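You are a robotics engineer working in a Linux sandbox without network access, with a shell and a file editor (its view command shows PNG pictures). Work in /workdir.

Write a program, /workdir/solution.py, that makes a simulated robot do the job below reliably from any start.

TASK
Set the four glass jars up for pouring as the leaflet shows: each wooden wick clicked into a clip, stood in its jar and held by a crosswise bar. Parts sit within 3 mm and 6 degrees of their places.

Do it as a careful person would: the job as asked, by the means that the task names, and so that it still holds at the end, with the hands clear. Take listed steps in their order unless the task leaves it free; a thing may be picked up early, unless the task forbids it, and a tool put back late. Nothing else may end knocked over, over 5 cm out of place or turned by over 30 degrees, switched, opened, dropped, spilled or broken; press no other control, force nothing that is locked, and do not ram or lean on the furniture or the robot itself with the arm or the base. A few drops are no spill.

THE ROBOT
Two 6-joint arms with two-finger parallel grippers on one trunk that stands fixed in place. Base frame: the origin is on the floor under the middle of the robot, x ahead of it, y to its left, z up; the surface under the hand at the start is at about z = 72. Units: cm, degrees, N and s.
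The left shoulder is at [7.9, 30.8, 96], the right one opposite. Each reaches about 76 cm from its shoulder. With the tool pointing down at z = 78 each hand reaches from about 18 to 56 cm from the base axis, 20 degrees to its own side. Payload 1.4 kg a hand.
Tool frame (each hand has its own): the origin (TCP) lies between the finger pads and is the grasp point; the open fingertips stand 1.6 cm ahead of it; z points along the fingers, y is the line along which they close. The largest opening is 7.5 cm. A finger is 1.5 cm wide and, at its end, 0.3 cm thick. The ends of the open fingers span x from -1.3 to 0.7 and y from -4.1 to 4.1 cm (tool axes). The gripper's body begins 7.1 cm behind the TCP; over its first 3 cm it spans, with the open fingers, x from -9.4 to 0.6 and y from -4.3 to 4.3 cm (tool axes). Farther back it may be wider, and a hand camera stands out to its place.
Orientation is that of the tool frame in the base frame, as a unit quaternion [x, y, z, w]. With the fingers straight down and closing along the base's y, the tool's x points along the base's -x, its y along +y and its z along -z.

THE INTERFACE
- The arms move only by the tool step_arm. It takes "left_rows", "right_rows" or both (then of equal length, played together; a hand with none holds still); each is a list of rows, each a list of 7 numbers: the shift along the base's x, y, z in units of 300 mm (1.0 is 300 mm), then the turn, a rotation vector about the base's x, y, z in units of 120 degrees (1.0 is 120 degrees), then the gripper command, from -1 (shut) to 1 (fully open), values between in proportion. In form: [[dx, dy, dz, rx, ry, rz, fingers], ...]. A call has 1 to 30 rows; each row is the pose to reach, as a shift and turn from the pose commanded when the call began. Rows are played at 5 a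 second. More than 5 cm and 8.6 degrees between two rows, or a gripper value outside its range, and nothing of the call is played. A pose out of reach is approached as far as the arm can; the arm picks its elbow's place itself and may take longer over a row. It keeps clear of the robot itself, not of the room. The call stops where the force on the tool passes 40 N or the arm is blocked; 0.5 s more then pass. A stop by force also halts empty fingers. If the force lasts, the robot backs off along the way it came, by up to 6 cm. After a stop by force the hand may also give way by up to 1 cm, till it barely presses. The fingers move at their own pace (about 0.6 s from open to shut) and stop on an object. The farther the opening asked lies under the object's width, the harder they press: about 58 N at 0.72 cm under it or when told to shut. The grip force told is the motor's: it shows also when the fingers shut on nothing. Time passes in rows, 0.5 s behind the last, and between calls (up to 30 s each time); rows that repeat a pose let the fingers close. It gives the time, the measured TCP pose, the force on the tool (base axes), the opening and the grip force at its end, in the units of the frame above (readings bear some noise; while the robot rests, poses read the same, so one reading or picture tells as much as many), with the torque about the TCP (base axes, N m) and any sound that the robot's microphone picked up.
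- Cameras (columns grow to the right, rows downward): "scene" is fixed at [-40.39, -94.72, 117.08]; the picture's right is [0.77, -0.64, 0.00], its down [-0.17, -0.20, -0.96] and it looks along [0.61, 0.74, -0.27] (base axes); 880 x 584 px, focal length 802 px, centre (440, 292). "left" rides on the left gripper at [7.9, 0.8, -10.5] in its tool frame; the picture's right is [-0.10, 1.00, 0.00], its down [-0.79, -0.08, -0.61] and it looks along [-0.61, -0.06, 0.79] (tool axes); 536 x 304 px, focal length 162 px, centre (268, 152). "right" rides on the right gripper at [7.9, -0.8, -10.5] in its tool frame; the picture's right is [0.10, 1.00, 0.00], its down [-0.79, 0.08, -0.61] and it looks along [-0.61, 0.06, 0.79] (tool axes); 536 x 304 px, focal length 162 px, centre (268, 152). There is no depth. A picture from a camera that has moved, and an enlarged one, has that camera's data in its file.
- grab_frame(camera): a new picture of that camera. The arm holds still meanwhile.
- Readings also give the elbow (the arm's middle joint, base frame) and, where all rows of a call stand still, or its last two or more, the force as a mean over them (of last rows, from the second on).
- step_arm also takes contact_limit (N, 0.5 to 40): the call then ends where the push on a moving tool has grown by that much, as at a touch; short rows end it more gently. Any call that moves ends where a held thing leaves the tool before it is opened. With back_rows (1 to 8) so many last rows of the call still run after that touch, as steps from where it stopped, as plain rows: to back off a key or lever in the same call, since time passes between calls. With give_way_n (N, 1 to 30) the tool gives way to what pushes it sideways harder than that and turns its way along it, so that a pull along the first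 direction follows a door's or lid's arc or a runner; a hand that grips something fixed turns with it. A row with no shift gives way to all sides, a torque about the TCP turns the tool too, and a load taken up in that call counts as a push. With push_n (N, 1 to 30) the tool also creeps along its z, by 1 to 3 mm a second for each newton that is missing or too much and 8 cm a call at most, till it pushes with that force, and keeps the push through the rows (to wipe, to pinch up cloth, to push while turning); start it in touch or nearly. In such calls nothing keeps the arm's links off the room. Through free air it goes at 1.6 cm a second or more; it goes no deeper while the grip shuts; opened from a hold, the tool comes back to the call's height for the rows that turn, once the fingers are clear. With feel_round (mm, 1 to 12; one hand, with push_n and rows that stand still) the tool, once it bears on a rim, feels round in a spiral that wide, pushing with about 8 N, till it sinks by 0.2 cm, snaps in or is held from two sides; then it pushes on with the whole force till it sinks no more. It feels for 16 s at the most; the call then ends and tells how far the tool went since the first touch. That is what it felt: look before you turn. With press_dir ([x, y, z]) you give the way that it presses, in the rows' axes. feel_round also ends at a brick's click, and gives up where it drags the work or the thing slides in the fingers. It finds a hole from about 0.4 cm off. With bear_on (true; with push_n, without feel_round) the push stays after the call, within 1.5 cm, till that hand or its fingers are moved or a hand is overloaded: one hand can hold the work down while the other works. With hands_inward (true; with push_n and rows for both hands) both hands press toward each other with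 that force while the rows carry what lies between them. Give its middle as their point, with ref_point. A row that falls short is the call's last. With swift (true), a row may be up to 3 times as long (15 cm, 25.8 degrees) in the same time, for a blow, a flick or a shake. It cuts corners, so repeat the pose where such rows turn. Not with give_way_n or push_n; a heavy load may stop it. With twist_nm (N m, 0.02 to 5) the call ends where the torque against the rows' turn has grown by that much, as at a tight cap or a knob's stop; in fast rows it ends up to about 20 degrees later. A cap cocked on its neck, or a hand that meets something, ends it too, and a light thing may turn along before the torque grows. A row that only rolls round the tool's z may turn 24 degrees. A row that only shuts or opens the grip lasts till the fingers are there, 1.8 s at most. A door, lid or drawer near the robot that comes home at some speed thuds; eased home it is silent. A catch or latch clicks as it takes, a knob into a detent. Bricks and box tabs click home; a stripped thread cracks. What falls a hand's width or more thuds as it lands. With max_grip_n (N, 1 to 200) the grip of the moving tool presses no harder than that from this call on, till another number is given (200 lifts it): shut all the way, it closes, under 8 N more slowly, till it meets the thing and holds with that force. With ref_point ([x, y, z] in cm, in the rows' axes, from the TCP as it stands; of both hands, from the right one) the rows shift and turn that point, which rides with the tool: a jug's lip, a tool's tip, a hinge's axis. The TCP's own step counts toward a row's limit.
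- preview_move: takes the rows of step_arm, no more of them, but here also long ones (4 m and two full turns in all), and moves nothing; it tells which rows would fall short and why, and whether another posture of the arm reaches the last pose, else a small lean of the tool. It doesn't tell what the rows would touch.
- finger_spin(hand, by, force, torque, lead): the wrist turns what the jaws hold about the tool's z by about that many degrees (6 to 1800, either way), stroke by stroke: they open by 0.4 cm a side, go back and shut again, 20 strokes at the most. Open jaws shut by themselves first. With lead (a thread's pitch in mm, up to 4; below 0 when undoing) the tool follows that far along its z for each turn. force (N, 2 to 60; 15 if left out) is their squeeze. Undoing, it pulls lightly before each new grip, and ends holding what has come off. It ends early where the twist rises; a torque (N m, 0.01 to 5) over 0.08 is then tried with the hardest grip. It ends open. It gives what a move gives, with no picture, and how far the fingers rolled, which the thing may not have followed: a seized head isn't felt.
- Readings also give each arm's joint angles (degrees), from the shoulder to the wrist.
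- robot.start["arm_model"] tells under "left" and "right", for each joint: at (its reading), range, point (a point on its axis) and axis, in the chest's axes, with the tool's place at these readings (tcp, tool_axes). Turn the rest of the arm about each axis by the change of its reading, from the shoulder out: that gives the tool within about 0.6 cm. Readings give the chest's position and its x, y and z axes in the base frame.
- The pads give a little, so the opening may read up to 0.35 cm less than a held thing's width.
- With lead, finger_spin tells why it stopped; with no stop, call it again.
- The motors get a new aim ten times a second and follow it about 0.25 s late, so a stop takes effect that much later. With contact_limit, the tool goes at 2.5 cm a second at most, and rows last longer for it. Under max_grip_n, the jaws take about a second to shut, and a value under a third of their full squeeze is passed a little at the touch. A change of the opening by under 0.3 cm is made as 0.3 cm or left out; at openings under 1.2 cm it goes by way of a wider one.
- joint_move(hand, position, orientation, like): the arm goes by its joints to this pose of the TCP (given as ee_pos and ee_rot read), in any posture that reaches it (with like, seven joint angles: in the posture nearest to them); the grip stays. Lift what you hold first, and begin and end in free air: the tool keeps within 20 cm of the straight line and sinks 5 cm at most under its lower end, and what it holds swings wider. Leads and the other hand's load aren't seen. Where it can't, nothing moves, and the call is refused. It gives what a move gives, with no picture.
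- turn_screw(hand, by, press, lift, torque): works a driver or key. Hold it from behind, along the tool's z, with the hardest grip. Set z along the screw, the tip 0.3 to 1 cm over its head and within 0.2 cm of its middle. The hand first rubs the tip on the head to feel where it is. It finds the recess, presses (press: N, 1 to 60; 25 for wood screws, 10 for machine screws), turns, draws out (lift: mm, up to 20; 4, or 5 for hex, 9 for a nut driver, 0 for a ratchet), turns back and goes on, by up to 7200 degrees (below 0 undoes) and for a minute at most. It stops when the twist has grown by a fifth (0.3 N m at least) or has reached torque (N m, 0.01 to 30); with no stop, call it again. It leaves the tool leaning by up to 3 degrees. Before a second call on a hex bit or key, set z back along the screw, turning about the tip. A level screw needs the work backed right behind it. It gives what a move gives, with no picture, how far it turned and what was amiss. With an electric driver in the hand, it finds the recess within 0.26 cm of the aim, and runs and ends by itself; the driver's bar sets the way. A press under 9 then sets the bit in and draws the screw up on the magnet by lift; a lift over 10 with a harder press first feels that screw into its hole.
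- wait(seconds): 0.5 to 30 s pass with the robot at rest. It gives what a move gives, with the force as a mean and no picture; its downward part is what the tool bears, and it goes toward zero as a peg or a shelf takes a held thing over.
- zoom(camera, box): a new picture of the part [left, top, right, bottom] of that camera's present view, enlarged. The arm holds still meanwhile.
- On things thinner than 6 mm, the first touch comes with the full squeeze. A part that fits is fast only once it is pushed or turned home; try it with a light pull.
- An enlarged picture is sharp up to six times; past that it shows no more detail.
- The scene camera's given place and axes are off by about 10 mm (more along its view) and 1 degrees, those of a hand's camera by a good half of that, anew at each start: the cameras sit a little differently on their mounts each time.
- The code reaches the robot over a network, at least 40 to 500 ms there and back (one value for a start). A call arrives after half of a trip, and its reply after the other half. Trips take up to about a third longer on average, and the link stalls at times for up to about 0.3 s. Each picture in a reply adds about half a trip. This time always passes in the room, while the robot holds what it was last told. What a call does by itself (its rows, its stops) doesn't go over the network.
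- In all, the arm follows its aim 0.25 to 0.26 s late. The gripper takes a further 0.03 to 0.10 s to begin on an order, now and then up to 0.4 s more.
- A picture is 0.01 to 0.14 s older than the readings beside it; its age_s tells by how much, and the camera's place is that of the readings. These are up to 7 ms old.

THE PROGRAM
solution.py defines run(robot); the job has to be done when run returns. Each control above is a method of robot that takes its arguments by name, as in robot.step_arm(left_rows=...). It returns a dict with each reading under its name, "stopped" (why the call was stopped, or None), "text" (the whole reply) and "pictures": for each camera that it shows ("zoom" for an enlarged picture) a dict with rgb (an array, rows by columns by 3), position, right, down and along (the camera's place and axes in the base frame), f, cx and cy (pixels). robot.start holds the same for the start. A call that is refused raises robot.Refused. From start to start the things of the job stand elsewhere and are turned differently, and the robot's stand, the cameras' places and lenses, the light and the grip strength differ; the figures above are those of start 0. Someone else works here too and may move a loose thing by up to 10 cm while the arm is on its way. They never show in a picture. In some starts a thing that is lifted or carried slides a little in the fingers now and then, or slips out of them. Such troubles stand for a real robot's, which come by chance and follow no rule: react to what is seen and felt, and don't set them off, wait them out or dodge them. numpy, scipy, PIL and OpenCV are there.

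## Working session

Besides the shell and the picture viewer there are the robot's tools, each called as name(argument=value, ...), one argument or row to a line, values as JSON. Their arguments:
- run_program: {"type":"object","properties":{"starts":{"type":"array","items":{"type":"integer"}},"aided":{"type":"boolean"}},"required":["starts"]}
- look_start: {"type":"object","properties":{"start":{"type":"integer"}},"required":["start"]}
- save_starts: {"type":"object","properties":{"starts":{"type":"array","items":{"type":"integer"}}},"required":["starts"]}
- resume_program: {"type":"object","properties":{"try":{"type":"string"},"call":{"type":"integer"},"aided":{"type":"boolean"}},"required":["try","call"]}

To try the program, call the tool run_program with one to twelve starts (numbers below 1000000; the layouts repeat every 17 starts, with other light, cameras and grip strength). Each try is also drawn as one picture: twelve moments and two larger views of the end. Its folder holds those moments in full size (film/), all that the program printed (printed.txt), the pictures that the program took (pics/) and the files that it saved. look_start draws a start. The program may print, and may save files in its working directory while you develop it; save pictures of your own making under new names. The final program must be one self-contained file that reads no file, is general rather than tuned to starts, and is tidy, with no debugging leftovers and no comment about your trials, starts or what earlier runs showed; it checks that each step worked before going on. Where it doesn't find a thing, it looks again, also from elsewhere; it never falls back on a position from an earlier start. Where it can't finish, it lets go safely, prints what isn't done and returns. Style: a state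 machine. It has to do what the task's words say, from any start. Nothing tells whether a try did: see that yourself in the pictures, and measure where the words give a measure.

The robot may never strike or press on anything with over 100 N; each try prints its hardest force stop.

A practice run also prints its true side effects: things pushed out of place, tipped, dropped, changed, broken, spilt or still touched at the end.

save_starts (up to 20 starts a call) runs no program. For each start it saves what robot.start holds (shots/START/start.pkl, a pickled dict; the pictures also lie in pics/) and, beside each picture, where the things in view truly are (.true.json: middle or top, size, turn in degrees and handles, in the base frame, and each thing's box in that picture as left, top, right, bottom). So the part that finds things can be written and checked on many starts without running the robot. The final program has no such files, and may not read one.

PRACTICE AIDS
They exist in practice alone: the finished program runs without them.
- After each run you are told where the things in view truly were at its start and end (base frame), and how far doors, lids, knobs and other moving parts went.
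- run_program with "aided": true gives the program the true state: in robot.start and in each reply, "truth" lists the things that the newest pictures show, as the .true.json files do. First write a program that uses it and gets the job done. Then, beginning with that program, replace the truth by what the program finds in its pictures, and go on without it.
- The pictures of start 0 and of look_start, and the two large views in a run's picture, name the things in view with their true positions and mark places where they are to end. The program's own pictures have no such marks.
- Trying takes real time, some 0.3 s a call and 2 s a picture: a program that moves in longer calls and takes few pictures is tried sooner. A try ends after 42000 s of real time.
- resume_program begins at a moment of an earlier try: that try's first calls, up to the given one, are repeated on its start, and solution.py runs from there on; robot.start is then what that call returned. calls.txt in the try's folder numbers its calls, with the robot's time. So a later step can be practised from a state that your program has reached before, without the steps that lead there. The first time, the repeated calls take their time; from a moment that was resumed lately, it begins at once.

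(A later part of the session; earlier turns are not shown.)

```bash
cd /workdir && cat src/job.py
```

```text
class Worker:
    """The moves and looks of which the steps are made, by the hand and for the thing that are now at work."""

    def __init__(self, robot):
        self.left, self.right = self.hands = Hand(robot, "left"), Hand(robot, "right")
        self.scene = Scene()
        self.sight, self.planner = Sight(self.scene), Planner(self.scene, self.hands)
        self.hand, self.thing, self.grasp = self.left, None, None
        self.origin = None  # the pose of the tool at which its load can be put back
        self.clue = None    # a point near which something has gone missing
        self.drift = None   # how far the wick strays sideways on its way into a clip

    def park(self, hand):
        side = np.sign(hand.shoulder[1])
        place = pose(tool_axes(30 * side), (27, 42 * side, TABLE + 26))
        if apart(hand.place, place) > 5:
            self.cross(hand, place, None)

    def travel(self, goal, opening=None):
        """Go to a pose once the other hand is out of the way."""
        self.park(self.right if self.hand is self.left else self.left)
        self.cross(self.hand, goal, opening)

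    def cross(self, hand, goal, opening):
        """Go to a pose over whatever stands between, with room for the arm to sag on its way."""
        start, points = hand.place, hand_points(max(hand.width, opening or 0))
        if hand.load:
            points = np.vstack([points, apply(hand.held, hull_points(hand.load.kind))])
        for height in min(start[2, 3], goal[2, 3]) + np.arange(0, 24, 1.5):
            ways = [hand.reachable(raised(end, max(height - end[2, 3], 0))) for end in (start, goal)]
            step = gap(*ways)
            shares = np.linspace(0, 1, 4 + int(apart(*ways) / 1.5 + np.linalg.norm(step[3:]) / 0.15))[1:-1]
            cloud = np.vstack([apply(moved(ways[0], step * share), points) for share in shares])
            if self.scene.clearance(np.vstack([cloud, cloud - 1.4 * Z])) > 1 and cloud[:, 2].min() > TABLE + 3:
                break
        note('travel', hand.side, pz(goal @ pose(DOWN)), 'height', height, 'q', np.degrees(hand.solve(goal)[0]).round())  #D
        goals = [way for way, end in zip(ways, (start, goal)) if way[2, 3] > end[2, 3] + 0.3]
        hand.go(*goals, goal, speed=14 if hand.load else 24, opening=opening)

    def overlook(self, centre, distance=34.0, hands=None):
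        """Bring a camera over a point: that of the hand with a load, or else the handiest."""
        options = []
        for hand in [self.hand] if self.hand.load else hands or self.hands:
            for yaw in (0, hand.bearing(pose(None, centre))):
                for lean in (0, 10, 20, 30):
                    axes = tool_axes(yaw, lean)
                    place = pose(axes, centre - axes @ (distance * unit((-0.25, 0, 1)) + hand.mount[:3, 3]))
                    options.append((hand.strain(place) + lean / 15 + abs(yaw) / 60, hand, place))
        cost, hand, place = min(options, key=lambda option: option[0])
        if math.isinf(cost):
            raise Trouble("no hand can look there")
        self.hand = hand
        self.travel(place, None if hand.load else Arm.FULL)

    def anchor(self, base, half=0.0):
        if not self.sight.anchor(self.hand, base, half):
            raise Astray(base)

    def see(self, thing, half=0.4):
        if not self.sight.find(self.hand, thing, half):
            self.scene.things.remove(thing)
            self.scene.voids.append(thing.middle)
            self.lose(thing)
            raise Trouble(f"a {thing.kind.name} is not where it was")

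    def lose(self, thing):
        thing.pocket, thing.done, self.clue = None, False, np.r_[thing.middle[:2], TABLE]
        self.scene.lost.append(thing)

    def see_load(self):
        if not (self.hand.gripping and self.sight.see_load(self.hand)):
            raise Trouble(f"the {self.thing.kind.name} is not seen in the hand")

    def foot(self):
        return self.hand.held[:3, 3]

    def steer(self, point, target, within, measure, landing=False, rounds=4):
        """Look and trim in turn, till a point of the tool is over the target."""
        for attempt in range(rounds + 1):
            measure()
            error = np.linalg.norm(self.hand.miss(point(), target(), landing))
            note('steer', error, self.hand.miss(point(), target(), landing))  #D
            if error < (within * (1 + 0.2 * attempt) if attempt < rounds else 2 * within + 0.25):
                return
            if attempt < rounds:
                self.hand.trim(point(), target(), 0.8 * within, landing)
        raise Trouble(f"the {self.hand.side} hand does not come to its place")

    def settle(self, seat, within, measure):
        """Land the load on its seat, and again till it stands close enough. False if it does not go down."""
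        hand = self.hand
        for attempt in range(5):
            self.steer(self.foot, lambda: seat[:3, 3], 0.7 * within, measure, True, 2)
            hand.land(self.foot(), seat[2, 3])
            measure()
            self.see_load()
            note('landed', deg(gap(seat, hand.carried)), hand.force)  #D
            if hand.carried[2, 3] > seat[2, 3] + 0.5:
                return False
            hand.ground(seat[2, 3])
            note('grounded', gap(seat, hand.carried)[:2])  #D
            if apart(seat, hand.carried) < within * (1 + 0.15 * attempt) or attempt == 4:
                return True
            hand.go(hand.bringing(raised(seat, 0.45)), speed=3, free=False)

    def plug(self, seat, measure):
        """Lower the jar into its pocket, which guides it once its base is in. False if it does not go down."""
        hand = self.hand
        self.steer(self.foot, lambda: apply(seat, (JAR.entry - 0.1) * Z), 0.07, measure, True)
        hand.land(self.foot(), seat[2, 3] + JAR.entry - 0.4, 1.0)
        note('entered', deg(gap(seat, hand.carried)))  #D
        hand.go(hand.bringing(raised(seat, -0.22)), speed=2.5, free=False)
        measure()
        self.see_load()
        note('seated', deg(gap(seat, hand.carried)), hand.force)  #D
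        return hand.carried[2, 3] < seat[2, 3] + 0.4

    def cap(self, seat, measure):
        """Lower the bar till its feet are past the rim, from where it slides home. False if it does not go down."""
        hand = self.hand
        self.steer(self.foot, lambda: apply(seat, 0.4 * Z), 0.12, measure, True)
        for force in (0.2, 1.0, 2.0):
            hand.land(self.foot(), seat[2, 3] + 0.4, force)
            note('entered', deg(gap(seat, hand.carried)))  #D
            measure()
            note('seated', deg(gap(seat, hand.carried)), hand.force)  #D
            if hand.carried[2, 3] < seat[2, 3] + Bar.SLAB - 0.05:
                return True
        return False

    def take(self):
        """Shut the fingers on the thing, which then lies square between them."""
        hand, thing = self.hand, self.thing
        note('grasp error', deg(gap(thing.place @ self.grasp.tool, hand.place)))  #D
        hand.grasp, hand.held = self.grasp, inverse(hand.place) @ thing.place
        hand.grip(0, 6, max_grip_n=thing.kind.force)
        if not hand.gripping:
            raise Trouble(f"the fingers did not shut on the {thing.kind.name}")
        hand.held, hand.load, thing.pocket, self.origin = hand.squared(), thing, None, hand.place
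        self.scene.things.remove(thing)

    def let_go(self):
        hand, thing, grasp = self.hand, self.thing, self.hand.grasp
        hand.relax()
        hand.grip(min(grasp.opening, max(grasp.width + 1.2, 2.4)), 5)
        thing.place, hand.load = hand.carried, None
        self.scene.things.append(thing)
        if grasp.makeshift:
            hand.go(hand.place @ shift(0, 0, -3), speed=5, free=False)
        hand.go(raised(hand.place, thing.kind.hover), speed=7)

    def over_clip(self, clip, height):
        """The pose of the tool that holds the wick upright over a clip's plate."""
        return self.hand.bringing(raised(upright(*clip.place[:3, 3], heading(clip.place)), Clip.BASE + height))

    def thread(self, clip, attempt):
        """Lower the wick into a clip's slit. True if it rests there close enough to the middle."""
        hand = self.hand

        def offset():
            return apply(inverse(clip.place), hand.carried[:3, 3])

        def along_slit():
            across, aim = clip.place[:2, 1], apply(clip.place, 0.35 * Z)
            return aim + np.r_[across * (across @ hand.miss(self.foot(), aim, True)), 0]

        self.steer(self.foot, lambda: clip.place[:3, 3], 0.12, lambda: self.see(clip))
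        hand.go(pose(None, -self.drift) @ self.over_clip(clip, 0.85), speed=3, free=False)
        self.see(clip, 1.0)
        note('funnel', offset())  #D
        if abs(offset()[1]) > 0.2:
            self.drift += 0.6 * offset()[1] * clip.place[:3, 1]
            return False
        self.steer(self.foot, along_slit, 0.09, lambda: self.see(clip, 1.0), True, 1)
        hand.land(self.foot(), clip.place[2, 3] + Clip.REST)
        self.see(clip, 1.0)
        note('slit', offset())  #D
        if offset()[2] > 0.6:
            return False
        hand.ground(clip.place[2, 3] + Clip.REST)
        along = self.sight.wick_in(clip)
        note('slit grounded', offset(), 'seen', along)  #D
        if along is not None:
            hand.correct(clip.place[:3, 0] * (along - offset()[0]))
        within = 0.02 * attempt - 0.05 if along is None else 0.01 * attempt + 0.075
        return abs(offset()[0]) < within and abs(offset()[1]) < 0.15

    def press(self):
        """Push the held wick down ever harder, till it snaps or the wrist gives way."""
        hand, q = self.hand, self.hand.q
        for force in (8, 12, 16, 20, 24, 28):
            hand.bear(q, self.foot(), [force - 2, force, force])
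            if "snap" in hand.heard or np.abs(hand.q - q)[3:].max() > math.radians(2):
                break
        note('pressed', force, hand.heard, hand.force, np.degrees(hand.q - q))  #D
        hand.bear(q, self.foot(), [0.6 * force, 0.3 * force, 0])
        hand.relax()

    def recast(self, kind):
        """The held wick has gained a clip, or has left it behind."""
        hand, scene, foot = self.hand, self.scene, self.hand.carried
        if kind is WICK:
            scene.enter(CLIP, upright(*foot[:2, 3], scene.floor(CLIP, foot[:3, 3]), heading(foot)))
        else:
            scene.things = [thing for thing in scene.things if thing.kind is not CLIP or apart(thing.place, foot) > 1.2]
        self.thing.kind, self.thing.tried = kind, []
        grasp = min(kind.grasps, key=lambda grasp: np.linalg.norm(gap(grasp.tool, hand.grasp.tool)))
        hand.grasp, hand.held = grasp, hand.held @ shift(0, 0, Clip.BASE if kind is WICK else -Clip.BASE)

    def check(self, thing):
        """See whether a thing at a pocket stands as it should, and note that."""
        seat = self.scene.seat(thing.kind, thing.pocket)
        seen = self.sight.find(self.hand, thing, 0.6, 0.38)
        askew = 0 if thing.kind is JAR else wrap(heading(thing.place) - heading(seat), 180)
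        level = abs(thing.place[2, 3] - seat[2, 3]) < 0.45 and tilt(thing.place) < 4
        thing.done = seen and level and apart(seat, thing.place) < 0.22 and abs(askew) < 4
        note('RESULT', thing.kind.name, thing.pocket, gap(seat, thing.place)[:3], tilt(thing.place), askew, thing.done)  #D
        return thing.done

    def amiss(self, things, place):
        """Those things at a pocket that fail the check from two points beside a pose, where a wick's face shows."""
        along = self.scene.jig.place[:3, 0]
        along = along * np.sign(along @ (self.hand.shoulder - place[:3, 3]))
        for distance in (5.5, 8):
            if things:
                self.travel(pose(None, distance * along + 1.5 * Z) @ place)
                self.anchor(self.scene.jig, 2.5)
                things = [thing for thing in things if not self.check(thing)]
        if things and not self.check(self.scene.at_pocket(JAR, things[0].pocket)):
            for thing in self.scene.inserts(things[0].pocket):
                thing.done = False
        return things


class Job(Worker):
    """The state machine. Each state is a method that gives the next state."""
    STEPS = [(JAR, pocket) for pocket in (3, 2, 1, 0)]
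    STEPS += [(kind, pocket) for kind in (STALK, BAR) for pocket in range(4)]
    PATIENCE = 16   # so many rounds are given to one step

    def __init__(self, robot):
        super().__init__(robot)
        self.troubles = Trouble, robot.Refused, np.linalg.LinAlgError
        self.kind, self.pocket = self.STEPS[0]
        self.target, self.trouble, self.reviewed = None, None, False
        self.rounds, self.searches = Counter(), Counter()
        self.posts = {}     # for each pocket, the hand that last worked there and its pose over the jig

    def run(self):
        state = self.explore
        while state:
            note('==', state.__name__, DBG.clock)  #D
            try:
                state = state()
            except self.troubles as trouble:
                note('TROUBLE', str(trouble))  #D
                print(trouble)
                self.trouble, state = trouble, self.recover

    @property
    def step(self):
        return self.kind, self.pocket

    def explore(self):
        """Calibrate the cameras; find the jig with the left one and the mat with the right one."""
        scene, places = self.scene, []
        for hand, y, kind, guess in ((self.left, 30, JIG, upright(45, 18, TABLE, -90)),
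                                     (self.right, -17, KIT, upright(50, -15, TABLE, 0))):
            calibrated, place = False, None
            for ahead, aside in ((0, 0), (5, -7), (-4, 6), (7, 5), (-4, -8)):
                hand.go(pose(tool_axes(), (33 + ahead, y + aside, TABLE + 28)), speed=24, opening=Arm.FULL)
                calibrated = calibrated or hand.calibrate()
                place = self.sight.discover(hand, kind, guess, (18, 22)) if calibrated else None
                if place is not None:
                    break
            else:
                print(f"the {kind.name} is not found")
                return self.finish
            places.append(place)
        post = self.left.told[:3, 3]
        scene.jig, scene.kit = Thing(JIG, places[0]), Thing(KIT, places[1])
        scene.things += [Thing(WICK, place) for place in scene.homes(WICK)]
        centre = apply(scene.kit.place, Kit.MIDDLE)
        self.overlook(centre, hands=[self.right])
        self.anchor(scene.kit, 3)
        note('before', pz(scene.jig.place), pz(scene.kit.place))  #D
        self.sight.tie(self.right, self.left, post)
        note('after', pz(scene.jig.place), pz(scene.kit.place))  #D
        self.sight.scan(self.right, centre, (BAR, CLIP))
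        return self.choose

    def choose(self):
        """Take the leaflet's next step that is not done yet, and the easiest thing for it."""
        scene = self.scene
        hopeless = [pocket for (_, pocket), rounds in self.rounds.items() if rounds > self.PATIENCE]
        todo = [step for step in self.STEPS if not scene.seated(*step) and step[1] not in hopeless]
        if not todo:
            return self.finish if self.reviewed else self.review
        self.kind, self.pocket = todo[0]
        self.rounds[self.step] += 1
        if self.kind is JAR and not self.searches[self.step]:
            return self.search
        wrong = [thing for thing in scene.things if thing.pocket == self.pocket and not thing.done]
        wanted = [scene.loose(self.kind)]
        if self.kind is STALK and scene.loose(WICK):
            wanted += [scene.loose(WICK), scene.loose(CLIP)]
        for things in [[max(wrong, key=lambda thing: thing.kind.seat)]] if wrong else wanted:
            cost, hand, self.thing, self.grasp = self.planner.fetching(things, self.pocket)
            if hand:
                self.hand = hand
                note('chosen', self.pocket, hand.side, self.thing.kind.name, cost, pz(self.thing.place), 'lean', tilt(self.grasp.tool @ pose(DOWN)))  #D
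                return self.pull if scene.racked(self.thing) else self.fetch
        return self.search

    def search(self):
        """Look for things near a clue, or else where such things lie, each time from elsewhere."""
        scene, count = self.scene, self.searches[self.step]
        self.searches[self.step] += 1
        mat, jig = apply(scene.kit.place, Kit.MIDDLE), scene.jig.place[:3, 3] - 4 * X
        tray = apply(scene.jig.place, (-8, 0, 0)) + 22 * Y
        centres = [tray, tray, jig] if self.kind is JAR else [mat, (mat + jig) / 2, jig]
        centre = centres[count % 3] if self.clue is None else self.clue
        centre, self.clue = centre + turn(Z, 140 * count) @ X * min(count, 4), None
        self.overlook(centre, 36 - 3 * (count % 4))
        self.anchor(scene.bases(centre)[0], 3)
        loads = [self.hand.load.kind] if self.hand.load else []
        for kind in (JAR,) if self.kind is JAR else (STALK, WICK, BAR):
            self.sight.visit_homes(self.hand, centre, kind)
        held = {STALK, WICK, CLIP} if STALK in loads else {STALK, WICK} if WICK in loads else set(loads)
        missing = [kind for kind in (STALK, BAR, CLIP) if scene.missing(kind) > (kind in held)]
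        self.sight.scan(self.hand, centre, [JAR] if self.kind is JAR else missing or [BAR, CLIP])
        return self.resume

    def resume(self):
        if self.clue is not None:
            return self.search
        return self.deliver if self.hand.load else self.choose

    def fetch(self):
        """Take a thing that stands free."""
        hand, thing, kind, scene = self.hand, self.thing, self.thing.kind, self.scene
        planned = thing.place
        self.travel(thing.hover(self.grasp), self.grasp.opening)
        on_tray = kind is JAR and scene.toward_tray(thing.middle) > 0 and scene.beside_jig(thing.middle) > 3
        if not on_tray:
            self.sight.orient(hand, thing.middle, 2.5)
        self.see(thing, 2.5)
        if on_tray and tilt(thing.place) < 5:
            thing.place = hand.level(thing.place, TABLE + TRAY)
            scene.stands.append(thing.place)
        if np.linalg.norm(gap(planned, thing.place) / np.repeat([2.2, 0.35], 3)) > 1:
            self.clue = np.r_[thing.middle[:2], TABLE]
            return self.resume
        if np.linalg.norm(gap(hand.place, thing.hover(self.grasp)) / np.repeat([0.4, 0.04], 3)) > 1:
            hand.go(thing.hover(self.grasp), speed=10)
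            self.see(thing, 0.8)
        goal = thing.place @ self.grasp.tool
        hand.go(goal)
        if hand.place[2, 3] > goal[2, 3] + 0.35:
            hand.land(np.zeros(3), goal[2, 3], 0)
        self.steer(lambda: Z / 2, lambda: apply(thing.place @ self.grasp.tool, Z / 2), 0.15 if kind is STALK else 0.2,
                   lambda: self.see(thing))
        self.take()
        hand.go(raised(hand.place, kind.lift), speed=5)
        return self.deliver

    def pull(self):
        """Draw a wick out of the rack, square to its slot."""
        hand, wick, kit = self.hand, self.thing, self.scene.kit
        goal, point = wick.place @ self.grasp.tool, apply(inverse(self.grasp.tool), 2 * Z)
        self.travel(raised(goal, WICK.hover), self.grasp.opening)
        self.anchor(kit, 2.5)
        hand.go(raised(goal, WICK.hover - 0.6), speed=8)
        self.anchor(kit)
        hand.go(goal)
        self.anchor(kit)
        if np.linalg.norm(gap(hand.place, goal)[3:]) > math.radians(1.0):
            hand.go(goal)
        self.steer(lambda: point, lambda: apply(wick.place, 2 * Z), 0.1, lambda: self.anchor(kit))
        self.take()
        gripped = hand.q
        hand.go(raised(hand.place, 4.5), speed=4, free=False)
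        if not self.sight.anchor(hand, kit) or hand.carried[2, 3] < wick.place[2, 3] + 2.8:
            hand.follow(np.linspace(hand.q, gripped, 9)[1:], free=False)
            hand.grip(self.grasp.opening)
            hand.load = None
            self.scene.things.append(wick)
            raise Trouble("the wick did not come out of the rack")
        self.origin = shift(-3.5, 0, 0) @ self.origin
        return self.deliver

    def deliver(self):
        """See what is held and send it on: a wick to a clip, the rest to the pocket or to a spot for the other hand."""
        hand, thing, planner = self.hand, self.thing, self.planner
        if thing.kind in (WICK, STALK):
            self.sight.see_load(hand)
            kind = STALK if self.sight.clip_on(hand) > (0.42 if thing.kind is STALK else 0.6) else WICK
            if kind is not thing.kind:
                self.recast(kind)
        self.see_load()
        patient = self.rounds[self.step] <= self.PATIENCE
        if thing.kind is WICK:
            return self.click if patient else self.put_back
        if thing.kind is JAR and np.linalg.norm(gap(hand.grasp.tool, hand.hold.tool) / np.repeat([1.8, 0.3], 3)) > 1:
            return self.put_back
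        direct, self.target = math.inf, None
        ready = thing.kind is self.kind and (thing.kind is not BAR or self.scene.seated(STALK, self.pocket))
        if patient and ready and len(thing.tried) % 3 < 2:
            direct, self.target = planner.seating(hand, thing, hand.hold, self.pocket)
        note('seating', direct)  #D
        if direct < Planner.RELAY + 0.5:
            return self.install
        relay, spot = planner.relaying(hand, thing, hand.hold, self.pocket)
        note('relaying', relay)  #D
        if direct < relay + Planner.RELAY:
            return self.install
        if spot is None:
            thing.tried.append(self.grasp)
            return self.put_back
        self.target = spot
        return self.set_down

    def click(self):
        """Push the wick into a clip till it snaps."""
        hand, scene = self.hand, self.scene
        cost, place, clip = self.planner.clicking(hand, self.thing, hand.hold, scene.ready_clips() or scene.loose(CLIP))
        if math.isinf(cost):
            self.rounds[self.step] += 1
            return self.search
        clip.place = place
        self.origin = self.over_clip(clip, 0)
        self.travel(self.over_clip(clip, 3.4))
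        self.sight.orient(hand, clip.middle, 2.5)
        self.see(clip, 2.5)
        if tilt(clip.place) > 10:
            raise Trouble("the clip does not lie flat")
        self.sight.see_tip(hand)
        self.see_load()
        hand.heard, self.drift, presses = "", np.zeros(3), 0
        for attempt in range(7):
            hand.go(self.over_clip(clip, 1.9), speed=5)
            if "snap" in hand.heard or presses == 2:
                break
            if self.thread(clip, attempt):
                presses += 1
                self.press()
        if "snap" not in hand.heard:
            clip.tried.append(hand.grasp)
            raise Trouble("the wick did not click")
        self.recast(STALK)
        hand.go(self.over_clip(clip, 3), speed=5)
        return self.deliver

    def set_down(self):
        """Stand the load on a free spot. A spot at which this fails is not used again."""
        hand, thing, grasp, scene, point = self.hand, self.thing, self.hand.grasp, self.scene, self.target[:3, 3]
        scene.blocked.append(self.target)
        self.travel(hand.bringing(raised(self.target, thing.kind.lift)))
        self.sight.orient(hand, point, 2.5)
        self.see_load()
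        hand.go(hand.bringing(raised(self.target, 0.5)))
        if grasp.makeshift:
            hand.land(self.foot(), point[2] - 0.3)
        elif not self.settle(self.target, 0.7, lambda: self.sight.orient(hand, point)):
            raise Trouble(f"the {thing.kind.name} does not come down on the table")
        self.let_go()
        if grasp.makeshift:
            thing.place = thing.place @ inverse(grasp.release) @ grasp.rest
        else:
            self.see(thing, 1.2)
        scene.blocked.pop()
        thing.tried = []
        return self.choose

    def install(self):
        """Put the load in its place at the pocket."""
        hand, thing, kind, jig, seat = self.hand, self.thing, self.thing.kind, self.scene.jig, self.target

        def over(height):
            return hand.bringing(raised(seat, height))

        def measure():
            self.anchor(jig)

        stalk = self.scene.at_pocket(STALK, self.pocket)
        if kind is BAR and self.amiss([stalk], over(kind.approach)):
            raise Trouble("the wick does not stand ready for its bar")
        self.travel(over(kind.approach))
        self.anchor(jig, 2.5)
        self.see_load()
        hand.go(over(kind.entry + 0.6))
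        if kind is JAR:
            down = self.plug(seat, measure)
        elif kind is STALK:
            self.steer(self.foot, lambda: seat[:3, 3], 0.4, measure)
            hand.go(over(0.6))
            down = self.settle(seat, 0.11, measure)
        else:
            self.steer(self.foot, lambda: apply(stalk.place, Stalk.HEIGHT * Z), 0.13, measure)
            hand.go(over(0.7), speed=3, free=False)
            down = self.cap(seat, measure)
        if not down:
            raise Trouble(f"the {kind.name} does not go down to its place")
        thing.pocket = self.pocket
        self.let_go()
        return self.inspect

    def inspect(self):
        """See that the thing sits at its place, and that a bar holds its wick."""
        hand, thing, scene = self.hand, self.thing, self.scene
        if thing.kind is JAR:
            self.anchor(scene.jig)
            amiss = not self.check(thing)
        else:
            self.posts[self.pocket] = hand, inverse(scene.jig.place) @ hand.place
            amiss = self.amiss(scene.inserts(self.pocket), hand.place)
        if amiss:
            thing.done = False
            raise Trouble(f"the {thing.kind.name} does not sit right")
        return self.choose

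    def review(self):
        """Look the whole work over once more; what is amiss is done again."""
        scene = self.scene
        self.reviewed = True
        for pocket, (self.hand, post) in sorted(self.posts.items()):
            if scene.seated(BAR, pocket) and self.amiss(scene.inserts(pocket), scene.jig.place @ post):
                scene.at_pocket(BAR, pocket).done = self.reviewed = False
        return self.choose

    def recover(self):
        """After trouble: see what the hand still holds, and get it clear."""
        hand, trouble = self.hand, self.trouble
        self.rounds[self.step] += 1
        if self.rounds[self.step] > self.PATIENCE + 8 or self.scene.jig is None:
            return self.finish
        if self.thing:
            self.thing.tried.append(self.grasp)
        hand.relax()
        if hand.load and not isinstance(trouble, Slip):
            hand.go(raised(hand.place, np.clip(TABLE + 13 - hand.carried[2, 3], 0.5, 4)), speed=4, free=False)
            seen = hand.gripping and self.sight.see_load(hand)
            if seen and self.rounds[self.step] <= self.PATIENCE + 4:
                return self.relocate if isinstance(trouble, Astray) else self.resume
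            if seen or hand.gripping and hand.grasp.width > 0.6:
                return self.put_back
        if hand.load:
            hand.load.place = hand.carried
            self.lose(hand.load)
            hand.load = None
        hand.grip(min(max(hand.opening, hand.width + 1.2, 2.4), Arm.FULL))
        hand.go(raised(hand.place, max(TABLE + 15 - hand.place[2, 3], 1)), speed=7)
        return self.relocate if isinstance(trouble, Astray) else self.resume

    def relocate(self):
        """Look for the jig or the mat from farther off; it may have been moved."""
        base, count = self.trouble.base, self.rounds[self.step]
        centre = apply(base.place, Kit.MIDDLE if base.kind is KIT else (0, 0, 0))
        self.overlook(centre + turn(Z, 140 * count) @ X * 4)
        self.hand.offset = np.zeros(3)
        if not self.sight.anchor(self.hand, base, 3):
            place = self.sight.discover(self.hand, base.kind, base.place, (12, 12))
            if place is None:
                raise Astray(base)
            self.scene.move_base(base, place)
        return self.resume

    def put_back(self):
        """Lower the load where it came from, however it now sits in the fingers, and let go."""
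        hand, kind = self.hand, self.thing.kind
        corners = apply(self.origin @ hand.held, kind.shape.corners)
        floor = max(self.scene.floor(kind, corners.mean(0)), TABLE + TRAY * (kind is JAR))
        goal = raised(self.origin, floor - corners[:, 2].min())
        self.travel(raised(goal, kind.lift))
        hand.go(raised(goal, 0.4), speed=4, free=False)
        hand.land(np.zeros(3), goal[2, 3] - 0.2)
        self.let_go()
        self.thing.pocket = self.scene.pocket_at(self.thing.middle)
        return self.choose

    def finish(self):
        """Set down what is still held, get the hands clear and tell what is not done."""
        if self.hand.load:
            with suppress(*self.troubles):
                self.origin = self.hand.place
                self.put_back()
        for hand in self.hands if self.scene.jig else ():
            with suppress(*self.troubles):
                self.park(hand)
        undone = [f"{kind.name} at pocket {pocket + 1}"
                  for kind, pocket in self.STEPS if not self.scene.seated(kind, pocket)]
        print("not done: " + ", ".join(undone) if undone else "all four jars are set up")


def run(robot):
    robot = Spy(robot)  #D
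    Job(robot).run()
```

```bash
cd /workdir && sed -n 1,400p runs/035_start63/dbg.txt | cut -c1-200 | awk 'NR>=60 && NR<=260'
```

```text
[20 c33]   trim [ 0.16 -0.05] [-0.19  0.  ] [-0.09  0.   -0.01 -0.   -0.01  0.01] -1.1
[21 c34] find jar 0.76 136 [-0.09  0.17  0.02  0.   -0.    0.  ] at [37.14 54.99 72.5  -0.02 -0.35  0.  ]
[21 c34] steer 0.27 [ 0.21 -0.17]
[21 c35]   trim [ 0.21 -0.17] [-0.37  0.  ] [-0.31  0.   -0.01  0.   -0.01  0.01] -1.1
[22 c36] find jar 0.76 131 [-0.02  0.03 -0.    0.04 -0.07  0.  ] at [37.12 55.01 72.5   0.02 -0.42  0.  ]
[22 c36] steer 0.11 [ 0.11 -0.02]
[22 c36] grasp error [ 0.11 -0.02  0.1  -0.13  0.3   0.23]
[22 c38]   miss [ 0.18  0.56  0.1  -0.03  0.01  0.01] [ 0. -1. -1.  1.  0.  0.] [-0.08 -0.22 -0.4 ] [ 1.7  1.3 -2.5]
[22 c38] == deliver 41.9
[23 c39] load jar 0.78 90 [-0.01  0.02  0.02 -0.06 -0.17 -0.  ] in hand [ 0.11  0.02  0.06  0.06 -0.47 -0.01] width 5.46
[23 c39] seating 0.02
[23 c39] == install 41.9
[23 c39] travel left [ 37.3   14.62  82.01  -3.05 -11.04 -15.76] height 81.9 q [ 26.  23. 114.  30.  92.   9.]
[23 c40]   miss [ 0.06  0.08 -0.05  0.32  0.02 -0.08] [ 1.  1. -1.  1.  1.  1.] [-0.12  0.03 -0.03] [ 0.8 -1.3 -1.9]
[24 c41] anchor left jig 0.75 289 [-0.06  0.86  0.07  0.64 -0.65  0.03] fix [ 0.31 -0.15 -0.13  1.81 -0.12  1.07]
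[25 c42] load jar 0.77 91 [-0.   -0.   -0.01 -0.05  0.12  0.  ] in hand [ 0.11  0.01  0.07  0.14 -0.37 -0.02] width 5.46
[25 c43]   miss [-0.15 -0.04  0.24 -0.12  0.03  0.05] [ 1.  1.  1. -1. -1.  1.] [-0.05  0.13 -0.07] [-0.4  0.5 -1.7]
[26 c44] anchor left jig 0.73 248 [ 0.04  0.08  0.01  0.06 -0.11  0.01] fix [ 0.26  0.72 -0.06  1.49  0.73  0.92]
[26 c44] steer 0.55 [-0.37  0.4 ]
[26 c45]   trim [-0.37  0.4 ] [ 0.32 -1.04] [ 0.32 -0.03 -0.02 -0.79  0.09 -0.02] -1.22
[26 c46]   trim [-0.08  0.08] [ 0.   -0.22] [-0.13  0.    0.   -0.26 -0.11 -0.06] -1.2
[26 c47]   trim [0.05 0.06] [0.12 0.  ] [ 0.06  0.   -0.   -0.    0.01  0.02] -1.2
[27 c48] anchor left jig 0.75 247 [-0.01  0.   -0.02 -0.01  0.01  0.05] fix [ 0.3   0.79 -0.05  1.42  0.83  0.9 ]
[27 c48] steer 0.04 [0.04 0.02]
[27 c49] entered [-0.08  0.06  1.33  0.29  0.29 -0.04]
[27 c50]   miss [ 0.03  0.   -0.74  1.1  -0.09  0.02] [-1.  1.  1. -1. -1.  0.] [ 0.04 -0.07  0.24] [ 0.3 -0.5  0.5]
[28 c51] anchor left jig 0.74 210 [ 0.02 -0.02  0.03  0.03  0.1  -0.08] fix [ 0.29  0.8  -0.07  1.42  0.83  0.95]
[29 c52] load jar 0.68 35 [-0.02  0.01  0.01 -0.01  0.15  0.  ] in hand [ 0.14  0.01  0.06  0.2  -0.22 -0.04] width 5.46
[29 c52] seated [-0.01 -0.07  0.05  0.1   0.62 -0.11] [ 0.3 -0.5  0.5]
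[29 c55]   miss [-0.03 -0.12  0.12 -0.59 -0.02 -0.01] [ 0. -1. -1.  1.  0.  0.] [ 0.18 -0.08  0.03] [-0.4  1.4 -0.8]
[29 c55] == inspect 65.1
[30 c56] anchor left jig 0.75 319 [-0.03  0.08  0.02 -0.15 -0.03  0.01] fix [ 0.3   0.78 -0.04  1.52  0.79  0.88]
[31 c57] find jar 0.82 80 [-0.04  0.09 -0.09 -0.09 -0.24  0.  ] at [ 37.12  14.66  73.04  -0.     0.34 -15.94]
[31 c57] RESULT jar 3 [-0.06 -0.02  0.01] 0.34 0 True
[31 c57] == choose 65.1
[31 c57] == search 65.1
[31 c57] travel left [37.65 55.49 96.05  0.   -9.95  0.  ] height 84.77 q [-37.  27.  74.  69.  83. -38.]
[31 c58]   miss [ 0.06 -0.39  0.06 -0.41 -0.01  0.19] [-1.  1. -1.  1. -1. -1.] [0.15 0.04 0.24] [-1.7 -1.1 -1.1]
[32 c59] anchor left jig 0.74 358 [ 0.04 -1.01 -0.16 -0.8  -0.49  0.08] fix [ 0.27  0.86 -0.03  1.43  0.68  0.91]
[37 c64] survey centre [42.69 56.21 72.  ]
[37 c64] scan jar 0.87 [37.36 63.94 72.29  0.06 -0.25 -0.  ]
[37 c64] scan jar 0.83 [46.59 54.68 72.3  -0.01 -0.28  0.  ]
[37 c64] scan jar 0.82 [46.62 63.93 72.3   0.16 -0.48 -0.  ]
[38 c64] == resume 69.5
[38 c64] == choose 69.5
[38 c64] chosen 2 left jar 1.5 [46.59 54.68 72.3  -0.01 -0.28  0.  ] lean 12.0
[38 c64] == fetch 69.5
[38 c64] travel left [ 46.54  54.68  82.3   -0.01 -12.19   0.  ] height 82.3 q [-31.  48.  71.  49.  84. -32.]
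[38 c65]   miss [ 0.29  0.21 -0.54  0.64  0.07 -0.03] [ 1.  1. -1. -1.  1.  1.] [ 0.09 -0.2   0.06] [-1.3 -0.2 -0.7]
[39 c66] find jar 0.84 136 [ 0.    0.02  0.11  0.03 -0.06  0.  ] at [46.59 54.7  72.41  0.02 -0.34  0.  ]
[39 c67]   miss [ 0.04 -0.3  -0.11  0.04 -0.16 -0.06] [-1.  1.  1. -1. -1.  0.] [0.16 0.01 0.28] [-5.1 -2.2 -0.3]
[40 c68] find jar 0.8 136 [-0.11  0.17  0.03 -0.05 -0.38 -0.  ] at [46.43 54.87 72.43 -0.05 -0.38  0.  ]
[40 c68] steer 0.34 [ 0.3  -0.16]
[40 c69]   trim [ 0.3  -0.16] [-0.35  0.39] [-0.08 -0.03 -0.02  0.4   0.02 -0.04] -1.21
[40 c70]   trim [ 0.14 -0.18] [-0.27  0.  ] [ 0.01  0.   -0.01 -0.02  0.1   0.11] -1.21
[40 c71]   trim [ 0.14 -0.16] [-0.25  0.  ] [-0.16  0.03 -0.06  0.01 -0.04 -0.07] -1.21
[41 c72] find jar 0.8 136 [ 0.01  0.05  0.01  0.09 -0.03  0.  ] at [46.44 54.92 72.44  0.04 -0.41  0.  ]
[41 c72] steer 0.12 [ 0.08 -0.09]
[41 c72] grasp error [ 0.09 -0.09  0.26 -0.07  0.32  0.11]
[41 c74]   miss [-0.01  0.93  0.24  0.13 -0.11  0.08] [ 0. -1. -1.  1.  0.  0.] [-0.37 -0.25 -0.84] [ 5.6  2.  -2. ]
[41 c74] == deliver 88.0
[42 c75] load jar 0.78 102 [-0.    0.03 -1.19  0.39 -0.89  0.01] in hand [ 0.34  0.05  1.42 -0.38 -1.21  0.07] width 5.46
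[42 c75] seating 0.01
[42 c75] == install 88.0
[42 c75] travel left [ 39.57  22.52  83.38  -3.28 -10.22 -15.68] height 84.57 q [ 13.  21. 113.  33.  89.  -4.]
[42 c76] REPLY step_arm stopped in row 6 (left hand): the held thing left the tool; the commanded pose is now the measured one ['stopped in row 6 (left hand): the held thing left the tool; the command
[42 c76] TROUBLE the left arm stopped in row 6 (left hand): the held thing left the tool; the commanded pose is now the measured one
[42 c76] == recover 90.5
[42 c79]   miss [-0.11  0.62  0.03  0.44  0.01 -0.02] [ 0. -1. -1.  1.  0.  0.] [-0.31 -0.07 -0.51] [-2.4 -2.2 -0.5]
[42 c79] == resume 95.2
[42 c79] == search 95.2
[42 c79] travel left [41.7  53.97 93.31  0.   -9.95  0.  ] height 86.49 q [-33.  34.  69.  66.  85. -34.]
[42 c80]   miss [-0.29  0.72 -0.69 -0.15  0.13 -0.23] [-1. -1. -1.  1.  1. -1.] [ 0.13  0.41 -0.2 ] [ 0.6 -1.5  0.4]
[43 c81] anchor left jig 0.76 308 [ 0.06 -0.11  0.01  0.02 -0.4  -0.14] fix [ 0.32 -0.16 -0.2   1.8  -0.07  1.11]
[48 c86] survey centre [45.53 54.69 72.  ]
[48 c86] scan jar 0.86 [37.33 63.96 72.3   0.08 -0.34 -0.  ]
[48 c86] scan jar 0.85 [46.58 63.94 72.33  0.1  -0.38 -0.  ]
[48 c86] scan jar 0.84 [45.98 53.89 72.34 -0.01 -0.33  0.  ]
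[49 c86] == resume 97.0
[49 c86] == choose 97.0
[49 c86] chosen 2 left jar 1.46 [45.98 53.89 72.34 -0.01 -0.33  0.  ] lean 12.0
[49 c86] == fetch 97.0
[49 c86] travel left [ 45.92  53.89  82.34  -0.01 -12.24   0.  ] height 82.34 q [-31.  46.  75.  47.  84. -31.]
[49 c87]   miss [-0.53  2.17 -1.85  1.08  0.12 -0.42] [ 1.  1.  1. -1. -1.  1.] [-0.2   0.45 -0.89] [0.5 0.5 0.2]
[50 c88] find jar 0.82 132 [ 0.09 -0.1   0.06 -0.11 -0.15 -0.  ] at [46.07 53.79 72.4  -0.12 -0.49  0.  ]
[50 c89]   miss [-0.56  1.5  -0.61  0.02 -0.07 -0.35] [ 1. -1.  1. -1. -1.  1.] [-0.25  0.38 -0.89] [ 2.5  2.1 -0.4]
[51 c90] find jar 0.82 133 [-0.01  0.01  0.03  0.01  0.03 -0.  ] at [45.98 53.82 72.43  0.01  0.03 -0.  ]
[51 c91]   miss [-0.44  1.58 -1.51  0.67 -0.1   0.09] [ 1.  1.  1. -1.  1.  1.] [-0.06  0.34 -0.61] [ 1.9  0.7 -0.6]
[52 c92] find jar 0.77 116 [ 0.    0.01  0.02  0.07 -0.37 -0.  ] at [45.99 53.83 72.45  0.08 -0.34 -0.  ]
[52 c92] steer 0.33 [-0.04  0.32]
[52 c93]   trim [-0.04  0.32] [0.37 0.31] [ 0.4   0.03 -0.46  1.11  0.02 -0.04] -1.41
[53 c94] find jar 0.77 134 [-0.03  0.08 -0.05 -0.04  0.   -0.  ] at [45.96 53.91 72.4   0.04 -0.34 -0.  ]
[53 c94] steer 0.13 [-0.02 -0.13]
[53 c94] grasp error [-0.01 -0.12 -0.43 -0.83  1.55  0.07]
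[53 c96]   miss [ 0.04  1.41 -0.58  0.32  0.04  0.03] [ 0. -1. -1.  1.  0.  0.] [-0.16 -0.12 -0.85] [ 4.2  2.4 -1. ]
[53 c96] == deliver 114.1
[54 c97] load jar 0.74 87 [-0.01  0.05  0.02  0.55 -0.07 -0.  ] in hand [-0.21  0.05 -0.42 -0.54 -1.62  0.11] width 5.48
[54 c97] seating 0.23
[54 c97] == install 114.1
[54 c97] travel left [ 39.4   22.56  81.48  -3.32  -9.79 -15.65] height 82.32 q [ 12.  23. 115.  30.  89.  -4.]
[54 c98]   miss [-0.03  0.74  1.2  -1.06 -0.62  0.02] [ 1.  1.  1. -1.  1.  1.] [-0.58 -0.04 -0.84] [ 1.2 -0.3 -2.1]
[55 c99] anchor left jig 0.73 293 [-0.1   0.78  0.17  0.42 -0.44  0.15] fix [ 0.37 -0.27 -0.18  1.83  0.05  0.94]
[56 c100] load jar 0.7 87 [-0.01  0.01 -0.    0.01 -0.04  0.  ] in hand [-0.2   0.06 -0.42 -0.56 -1.66  0.11] width 5.48
[56 c101]   miss [-0.28  0.73  0.48 -0.47 -0.24 -0.1 ] [ 1.  1. -1. -1.  1.  1.] [-0.32  0.18 -0.57] [ 1.   0.4 -1.1]
[57 c102] anchor left jig 0.73 278 [-0.03 -0.02 -0.02  0.17 -0.12 -0.05] fix [ 0.27  0.51 -0.01  1.49  0.58  1.  ]
[57 c102] steer 0.5 [-0.47  0.18]
[57 c103]   trim [-0.47  0.18] [ 0.12 -1.01] [ 0.09  0.02  0.05 -1.05 -0.01  0.03] -1.39
[58 c104] anchor left jig 0.73 278 [ 0.02  0.05  0.01 -0.03  0.01  0.04] fix [ 0.24  0.48 -0.02  1.41  0.76  0.91]
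[58 c104] steer 0.06 [0.01 0.06]
[58 c105] entered [-0.06  0.05  0.77 -0.15  0.39  0.08]
[58 c106]   miss [-0.11 -0.19 -0.23  0.59 -0.28 -0.08] [ 1.  1.  1. -1.  1.  0.] [-0.02 -0.    0.18] [-1.2 -0.5  3.8]
[59 c107] anchor left jig 0.73 262 [ 0.01 -0.01  0.04  0.   -0.02  0.06] fix [ 0.26  0.53 -0.01  1.41  0.74  0.96]
[60 c108] load jar 0.61 30 [ 0.04 -0.07 -0.02 -0.61  0.28  0.  ] in hand [-0.25  0.01 -0.39  0.09 -1.55 -0.02] width 5.48
[60 c108] seated [ 0.01 -0.09 -0.03 -0.82  0.49  0.04] [-1.2 -0.5  3.8]
[60 c111]   miss [-0.05 -0.02  0.59 -0.74 -0.01 -0.02] [ 0. -1. -1.  1.  0.  0.] [-0.06  0.04 -0.21] [ 0.7 -0.2 -0.1]
[60 c111] == inspect 132.8
[61 c112] anchor left jig 0.73 355 [-0.05 -0.08 -0.02 -0.02  0.24 -0.26] fix [0.27 0.53 0.03 1.39 0.75 1.01]
[62 c113] find jar 0.76 80 [-0.09  0.05 -0.05  0.7  -0.81  0.01] at [ 39.39  22.54  72.98  -0.34  -0.43 -15.54]
[62 c113] RESULT jar 2 [-0.01 -0.02 -0.05] 0.55 0 True
[62 c113] == choose 132.8
[62 c113] == search 132.8
[62 c113] travel left [37.65 55.49 96.05  0.   -9.95  0.  ] height 83.87 q [-37.  28.  73.  69.  83. -38.]
[62 c114]   miss [-0.24  0.08 -0.15 -0.03  0.4  -0.38] [-1.  1. -1.  1. -1. -1.] [-0.12  0.3   0.02] [-3.6 -4.2 -3.7]
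[63 c115] anchor left jig 0.73 346 [ 0.14 -0.6  -0.05 -0.46 -0.34  0.4 ] fix [0.22 0.45 0.   1.63 0.63 0.77]
[68 c120] survey centre [42.69 56.21 72.  ]
[68 c120] scan jar 0.86 [37.3  64.   72.45  0.25  0.01  0.  ]
[68 c120] scan jar 0.81 [46.56 63.99 72.42  0.3  -0.18 -0.  ]
[69 c120] == resume 136.8
[69 c120] == choose 136.8
[69 c120] chosen 1 left jar 1.46 [37.3  64.   72.45  0.25  0.01  0.  ] lean 12.0
[69 c120] == fetch 136.8
[69 c120] travel left [ 37.3   63.95  82.45   0.25 -11.9   -0.05] height 82.45 q [-47.  45.  76.  48.  81. -48.]
[69 c121]   miss [ 0.03  1.37 -1.56  1.    0.27 -0.15] [-1.  1. -1. -1. -1. -1.] [ 0.04  0.14 -0.39] [ 2.9  3.5 -1. ]
[70 c122] find jar 0.79 136 [-0.12  0.26  0.21  0.17 -0.11 -0.  ] at [37.18 64.26 72.65  0.42 -0.1  -0.  ]
[70 c123]   miss [ 0.34  1.2  -1.17  0.36  0.35  0.06] [-1. -1.  1. -1. -1. -1.] [ 0.28  0.04 -0.41] [ 3.   4.9 -1. ]
[71 c124] find jar 0.79 136 [-0.03  0.02  0.03  0.07  0.24  0.  ] at [37.14 64.21 72.43  0.07  0.24 -0.  ]
[71 c125]   miss [ 0.14  0.12 -0.93  0.68  0.05 -0.07] [-1.  1.  1. -1. -1.  0.] [0.24 0.12 0.28] [0.3 0.4 0.1]
[72 c126] find jar 0.75 128 [-0.05  0.05  0.04 -0.12 -0.53 -0.  ] at [37.09 64.26 72.47 -0.06 -0.28 -0.  ]
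[72 c126] steer 0.33 [0.33 0.07]
[72 c127]   trim [0.33 0.07] [-0.24  0.61] [-0.01  0.01 -0.31  1.17  0.08  0.01] -1.59
[72 c128]   trim [ 0.08 -0.15] [-0.2 -0. ] [-0.19 -0.03 -0.25  0.04 -0.01  0.08] -1.59
[73 c129] find jar 0.76 131 [ 0.03 -0.02 -0.01  0.11  0.03  0.  ] at [37.11 64.24 72.46  0.05 -0.25 -0.  ]
[73 c129] steer 0.09 [0.04 0.08]
[73 c129] grasp error [ 0.05  0.09  0.47 -0.28  0.93  0.11]
[73 c131]   miss [-0.    1.13 -0.58  0.3  -0.05  0.02] [ 0. -1. -1.  1.  0.  0.] [-0.05 -0.08 -0.63] [ 1.2  1.  -2.2]
[73 c131] == deliver 154.1
[74 c132] load jar 0.8 96 [-0.09  0.03 -0.07  0.25  0.71 -0.01] in hand [ 0.17  0.03  0.52 -0.24 -0.23  0.05] width 5.46
[74 c132] seating 0.0
[74 c132] == install 154.1
[74 c132] travel left [ 41.71  30.46  82.47   0.62 -11.68   4.3 ] height 83.59 q [ -1.  23. 112.  31.  90.   2.]
[74 c133]   miss [-0.44  0.06  1.34 -1.1  -0.84 -0.37] [ 1.  1.  1. -1.  1.  1.] [-0.43  0.04 -0.54] [-0.7 -0.1 -2.5]
[75 c134] anchor left jig 0.73 273 [-0.09  0.42  0.24  0.59 -0.16 -0.24] fix [ 0.35 -0.15 -0.3   1.97 -0.08  1.29]
[76 c135] load jar 0.72 95 [-0.   -0.01 -0.01 -0.22 -0.15 -0.  ] in hand [ 0.18  0.03  0.53 -0.02 -0.36  0.01] width 5.46
[76 c136]   miss [ 0.04  0.08  0.27 -0.78 -0.59 -0.09] [ 1.  1. -1. -1.  1.  1.] [ 0.13 -0.19 -0.13] [ 4.   0.1 -0.1]
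[77 c137] anchor left jig 0.73 256 [-0.01  0.   -0.02 -0.02  0.03 -0.02] fix [ 0.27  0.27 -0.06  1.79  0.43  0.93]
[77 c137] steer 0.3 [-0.19 -0.24]
[77 c138]   trim [-0.19 -0.24] [-0.38 -0.37] [-0.5   0.01  0.21 -1.11 -0.23  0.  ] -1.39
[77 c139]   trim [ 0.25 -0.01] [-0.    0.51] [-0.1  -0.02  0.61 -0.09 -0.17 -0.03] -1.18
[78 c140] anchor left jig 0.73 245 [ 0.01 -0.02  0.01  0.06 -0.05 -0.04] fix [ 0.25  0.28 -0.08  1.82  0.41  0.91]
[78 c140] steer 0.05 [-0.03 -0.04]
[78 c141] entered [-0.04  0.03  1.08 -0.93 -0.31  0.27]
[78 c142]   miss [-0.31 -0.56  0.62 -0.49 -0.4   0.08] [ 1.  1.  1. -1.  1.  1.] [-0.06  0.07  0.12] [-1.6 -0.7  0.9]
[79 c143] anchor left jig 0.72 227 [ 0.02 -0.03  0.07  0.04  0.03 -0.04] fix [ 0.27  0.25 -0.07  1.77  0.45  0.86]
[80 c144] load jar 0.84 38 [-0.01  0.01  0.01  0.3  -0.33  0.01] in hand [ 0.18  0.04  0.51 -0.29 -0.72  0.06] width 5.46
[80 c144] seated [-0.01  0.01 -0.02 -0.07 -0.74  0.27] [-1.6 -0.7  0.9]
[80 c147]   miss [-0.06 -0.38  0.74 -0.64 -0.19  0.03] [ 0. -1. -1.  1.  0.  0.] [-0.12 -0.02 -0.07] [ 0.4 -1.3 -0.3]
[80 c147] == inspect 174.7
[81 c148] anchor left jig 0.74 318 [-0.01 -0.04 -0.05 -0.02  0.01 -0.06] fix [0.28 0.22 0.   1.79 0.48 0.81]
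[82 c149] find jar 0.75 80 [ 0.03  0.02 -0.07  0.21  0.14  0.  ] at [41.66 30.46 72.96  0.04 -0.63  4.51]
[82 c149] RESULT jar 1 [ 0.03  0.   -0.07] 0.64 0 True
[82 c149] == choose 174.7
[82 c149] == search 174.7
[82 c149] travel left [37.65 55.49 96.05  0.   -9.95  0.  ] height 83.46 q [-38.  28.  73.  69.  83. -38.]
[82 c150]   miss [-0.33 -0.26 -0.51  0.32  0.11  0.16] [-1.  1. -1.  1. -1. -1.] [-0.11  0.23  0.4 ] [2.2 3.  1.8]
[83 c151] anchor left jig 0.73 336 [ 0.19 -0.33  0.16 -0.05  0.02  0.49] fix [ 0.27  0.18 -0.05  1.81  0.44  0.75]
[88 c156] survey centre [42.69 56.21 72.  ]
[88 c156] scan jar 0.83 [46.53 64.06 72.58  0.53  0.17  0.  ]
[89 c156] == resume 177.9
[89 c156] == choose 177.9
[89 c156] chosen 0 left jar 1.19 [46.53 64.06 72.58  0.53  0.17  0.  ] lean 20.0
[89 c156] == fetch 177.9
[89 c156] travel left [ 46.56  63.97  82.58  13.1  -14.86  39.81] height 82.58 q [-40.  53.  63.  42.  90.  -2.]
[89 c157]   miss [-0.09  0.77 -1.63  1.12 -0.54 -0.29] [-1.  1. -1. -1.  1.  1.] [0.17 0.08 0.06] [5.9 4.8 0.3]
[90 c158] find jar 0.83 132 [ 0.03  0.19  0.41  0.3  -0.41 -0.  ] at [46.56 64.25 72.99  0.83 -0.25 -0.  ]
[90 c159]   miss [-0.02  1.13 -1.06  0.42 -0.23  0.42] [-1. -1.  1. -1.  1.  1.] [ 0.13  0.   -0.49] [ 1.5  0.8 -1.1]
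[91 c160] find jar 0.82 132 [-0.04  0.07  0.06  0.09 -0.04 -0.  ] at [46.47 64.18 72.46  0.09 -0.04 -0.  ]
[91 c161]   miss [-0.06 -0.31 -0.72  0.56 -0.02 -0.27] [-1.  1.  1. -1.  1. -1.] [0.16 0.24 0.58] [-1.  -0.7  0.1]
[92 c163] find jar 0.78 129 [-0.01 -0.03 -0.09 -0.22  0.31  0.  ] at [46.47 64.15 72.37 -0.13  0.26 -0.  ]
[92 c163] steer 0.2 [0.08 0.19]
[92 c164]   trim [0.08 0.19] [0.   0.43] [ 0.02 -0.05 -0.1   1.12 -0.07 -0.  ] -1.39
[92 c165]   trim [-0.2  -0.11] [ 0.   -0.53] [ 0.01 -0.02 -0.03  0.19 -0.02 -0.01] -1.59
[92 c166]   trim [-0.24 -0.16] [ 0.   -0.66] [-0.09  0.   -0.09 -0.01 -0.15 -0.07] -1.79
[92 c167]   trim [-0.22 -0.09] [ 0.   -0.53] [ 0.07  0.01 -0.1   0.3   0.05  0.07] -1.99
[93 c168] find jar 0.78 135 [ 0.05  0.06  0.08  0.09 -0.08 -0.  ] at [46.52 64.22 72.45 -0.04  0.19 -0.  ]
[93 c168] steer 0.37 [-0.29 -0.24]
[93 c169]   trim [-0.29 -0.24] [ 0.   -0.87] [ 0.01  0.01 -0.37 -0.56 -0.09 -0.  ] -2.14
[94 c170] find jar 0.78 134 [-0.01 -0.05 -0.02 -0.06 -0.01  0.  ] at [46.51 64.16 72.44 -0.1   0.18 -0.  ]
[94 c170] steer 0.12 [0.09 0.07]
[94 c170] grasp error [ 0.09  0.08  0.63 -0.09 -0.28 -0.24]
[94 c172]   miss [ 0.01  0.84 -0.18  0.9  -0.07  0.01] [ 0. -1. -1.  1.  0.  0.] [-0.36 -0.34 -0.74] [-2.3 -0.8 -3.2]
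[94 c172] == deliver 202.0
```

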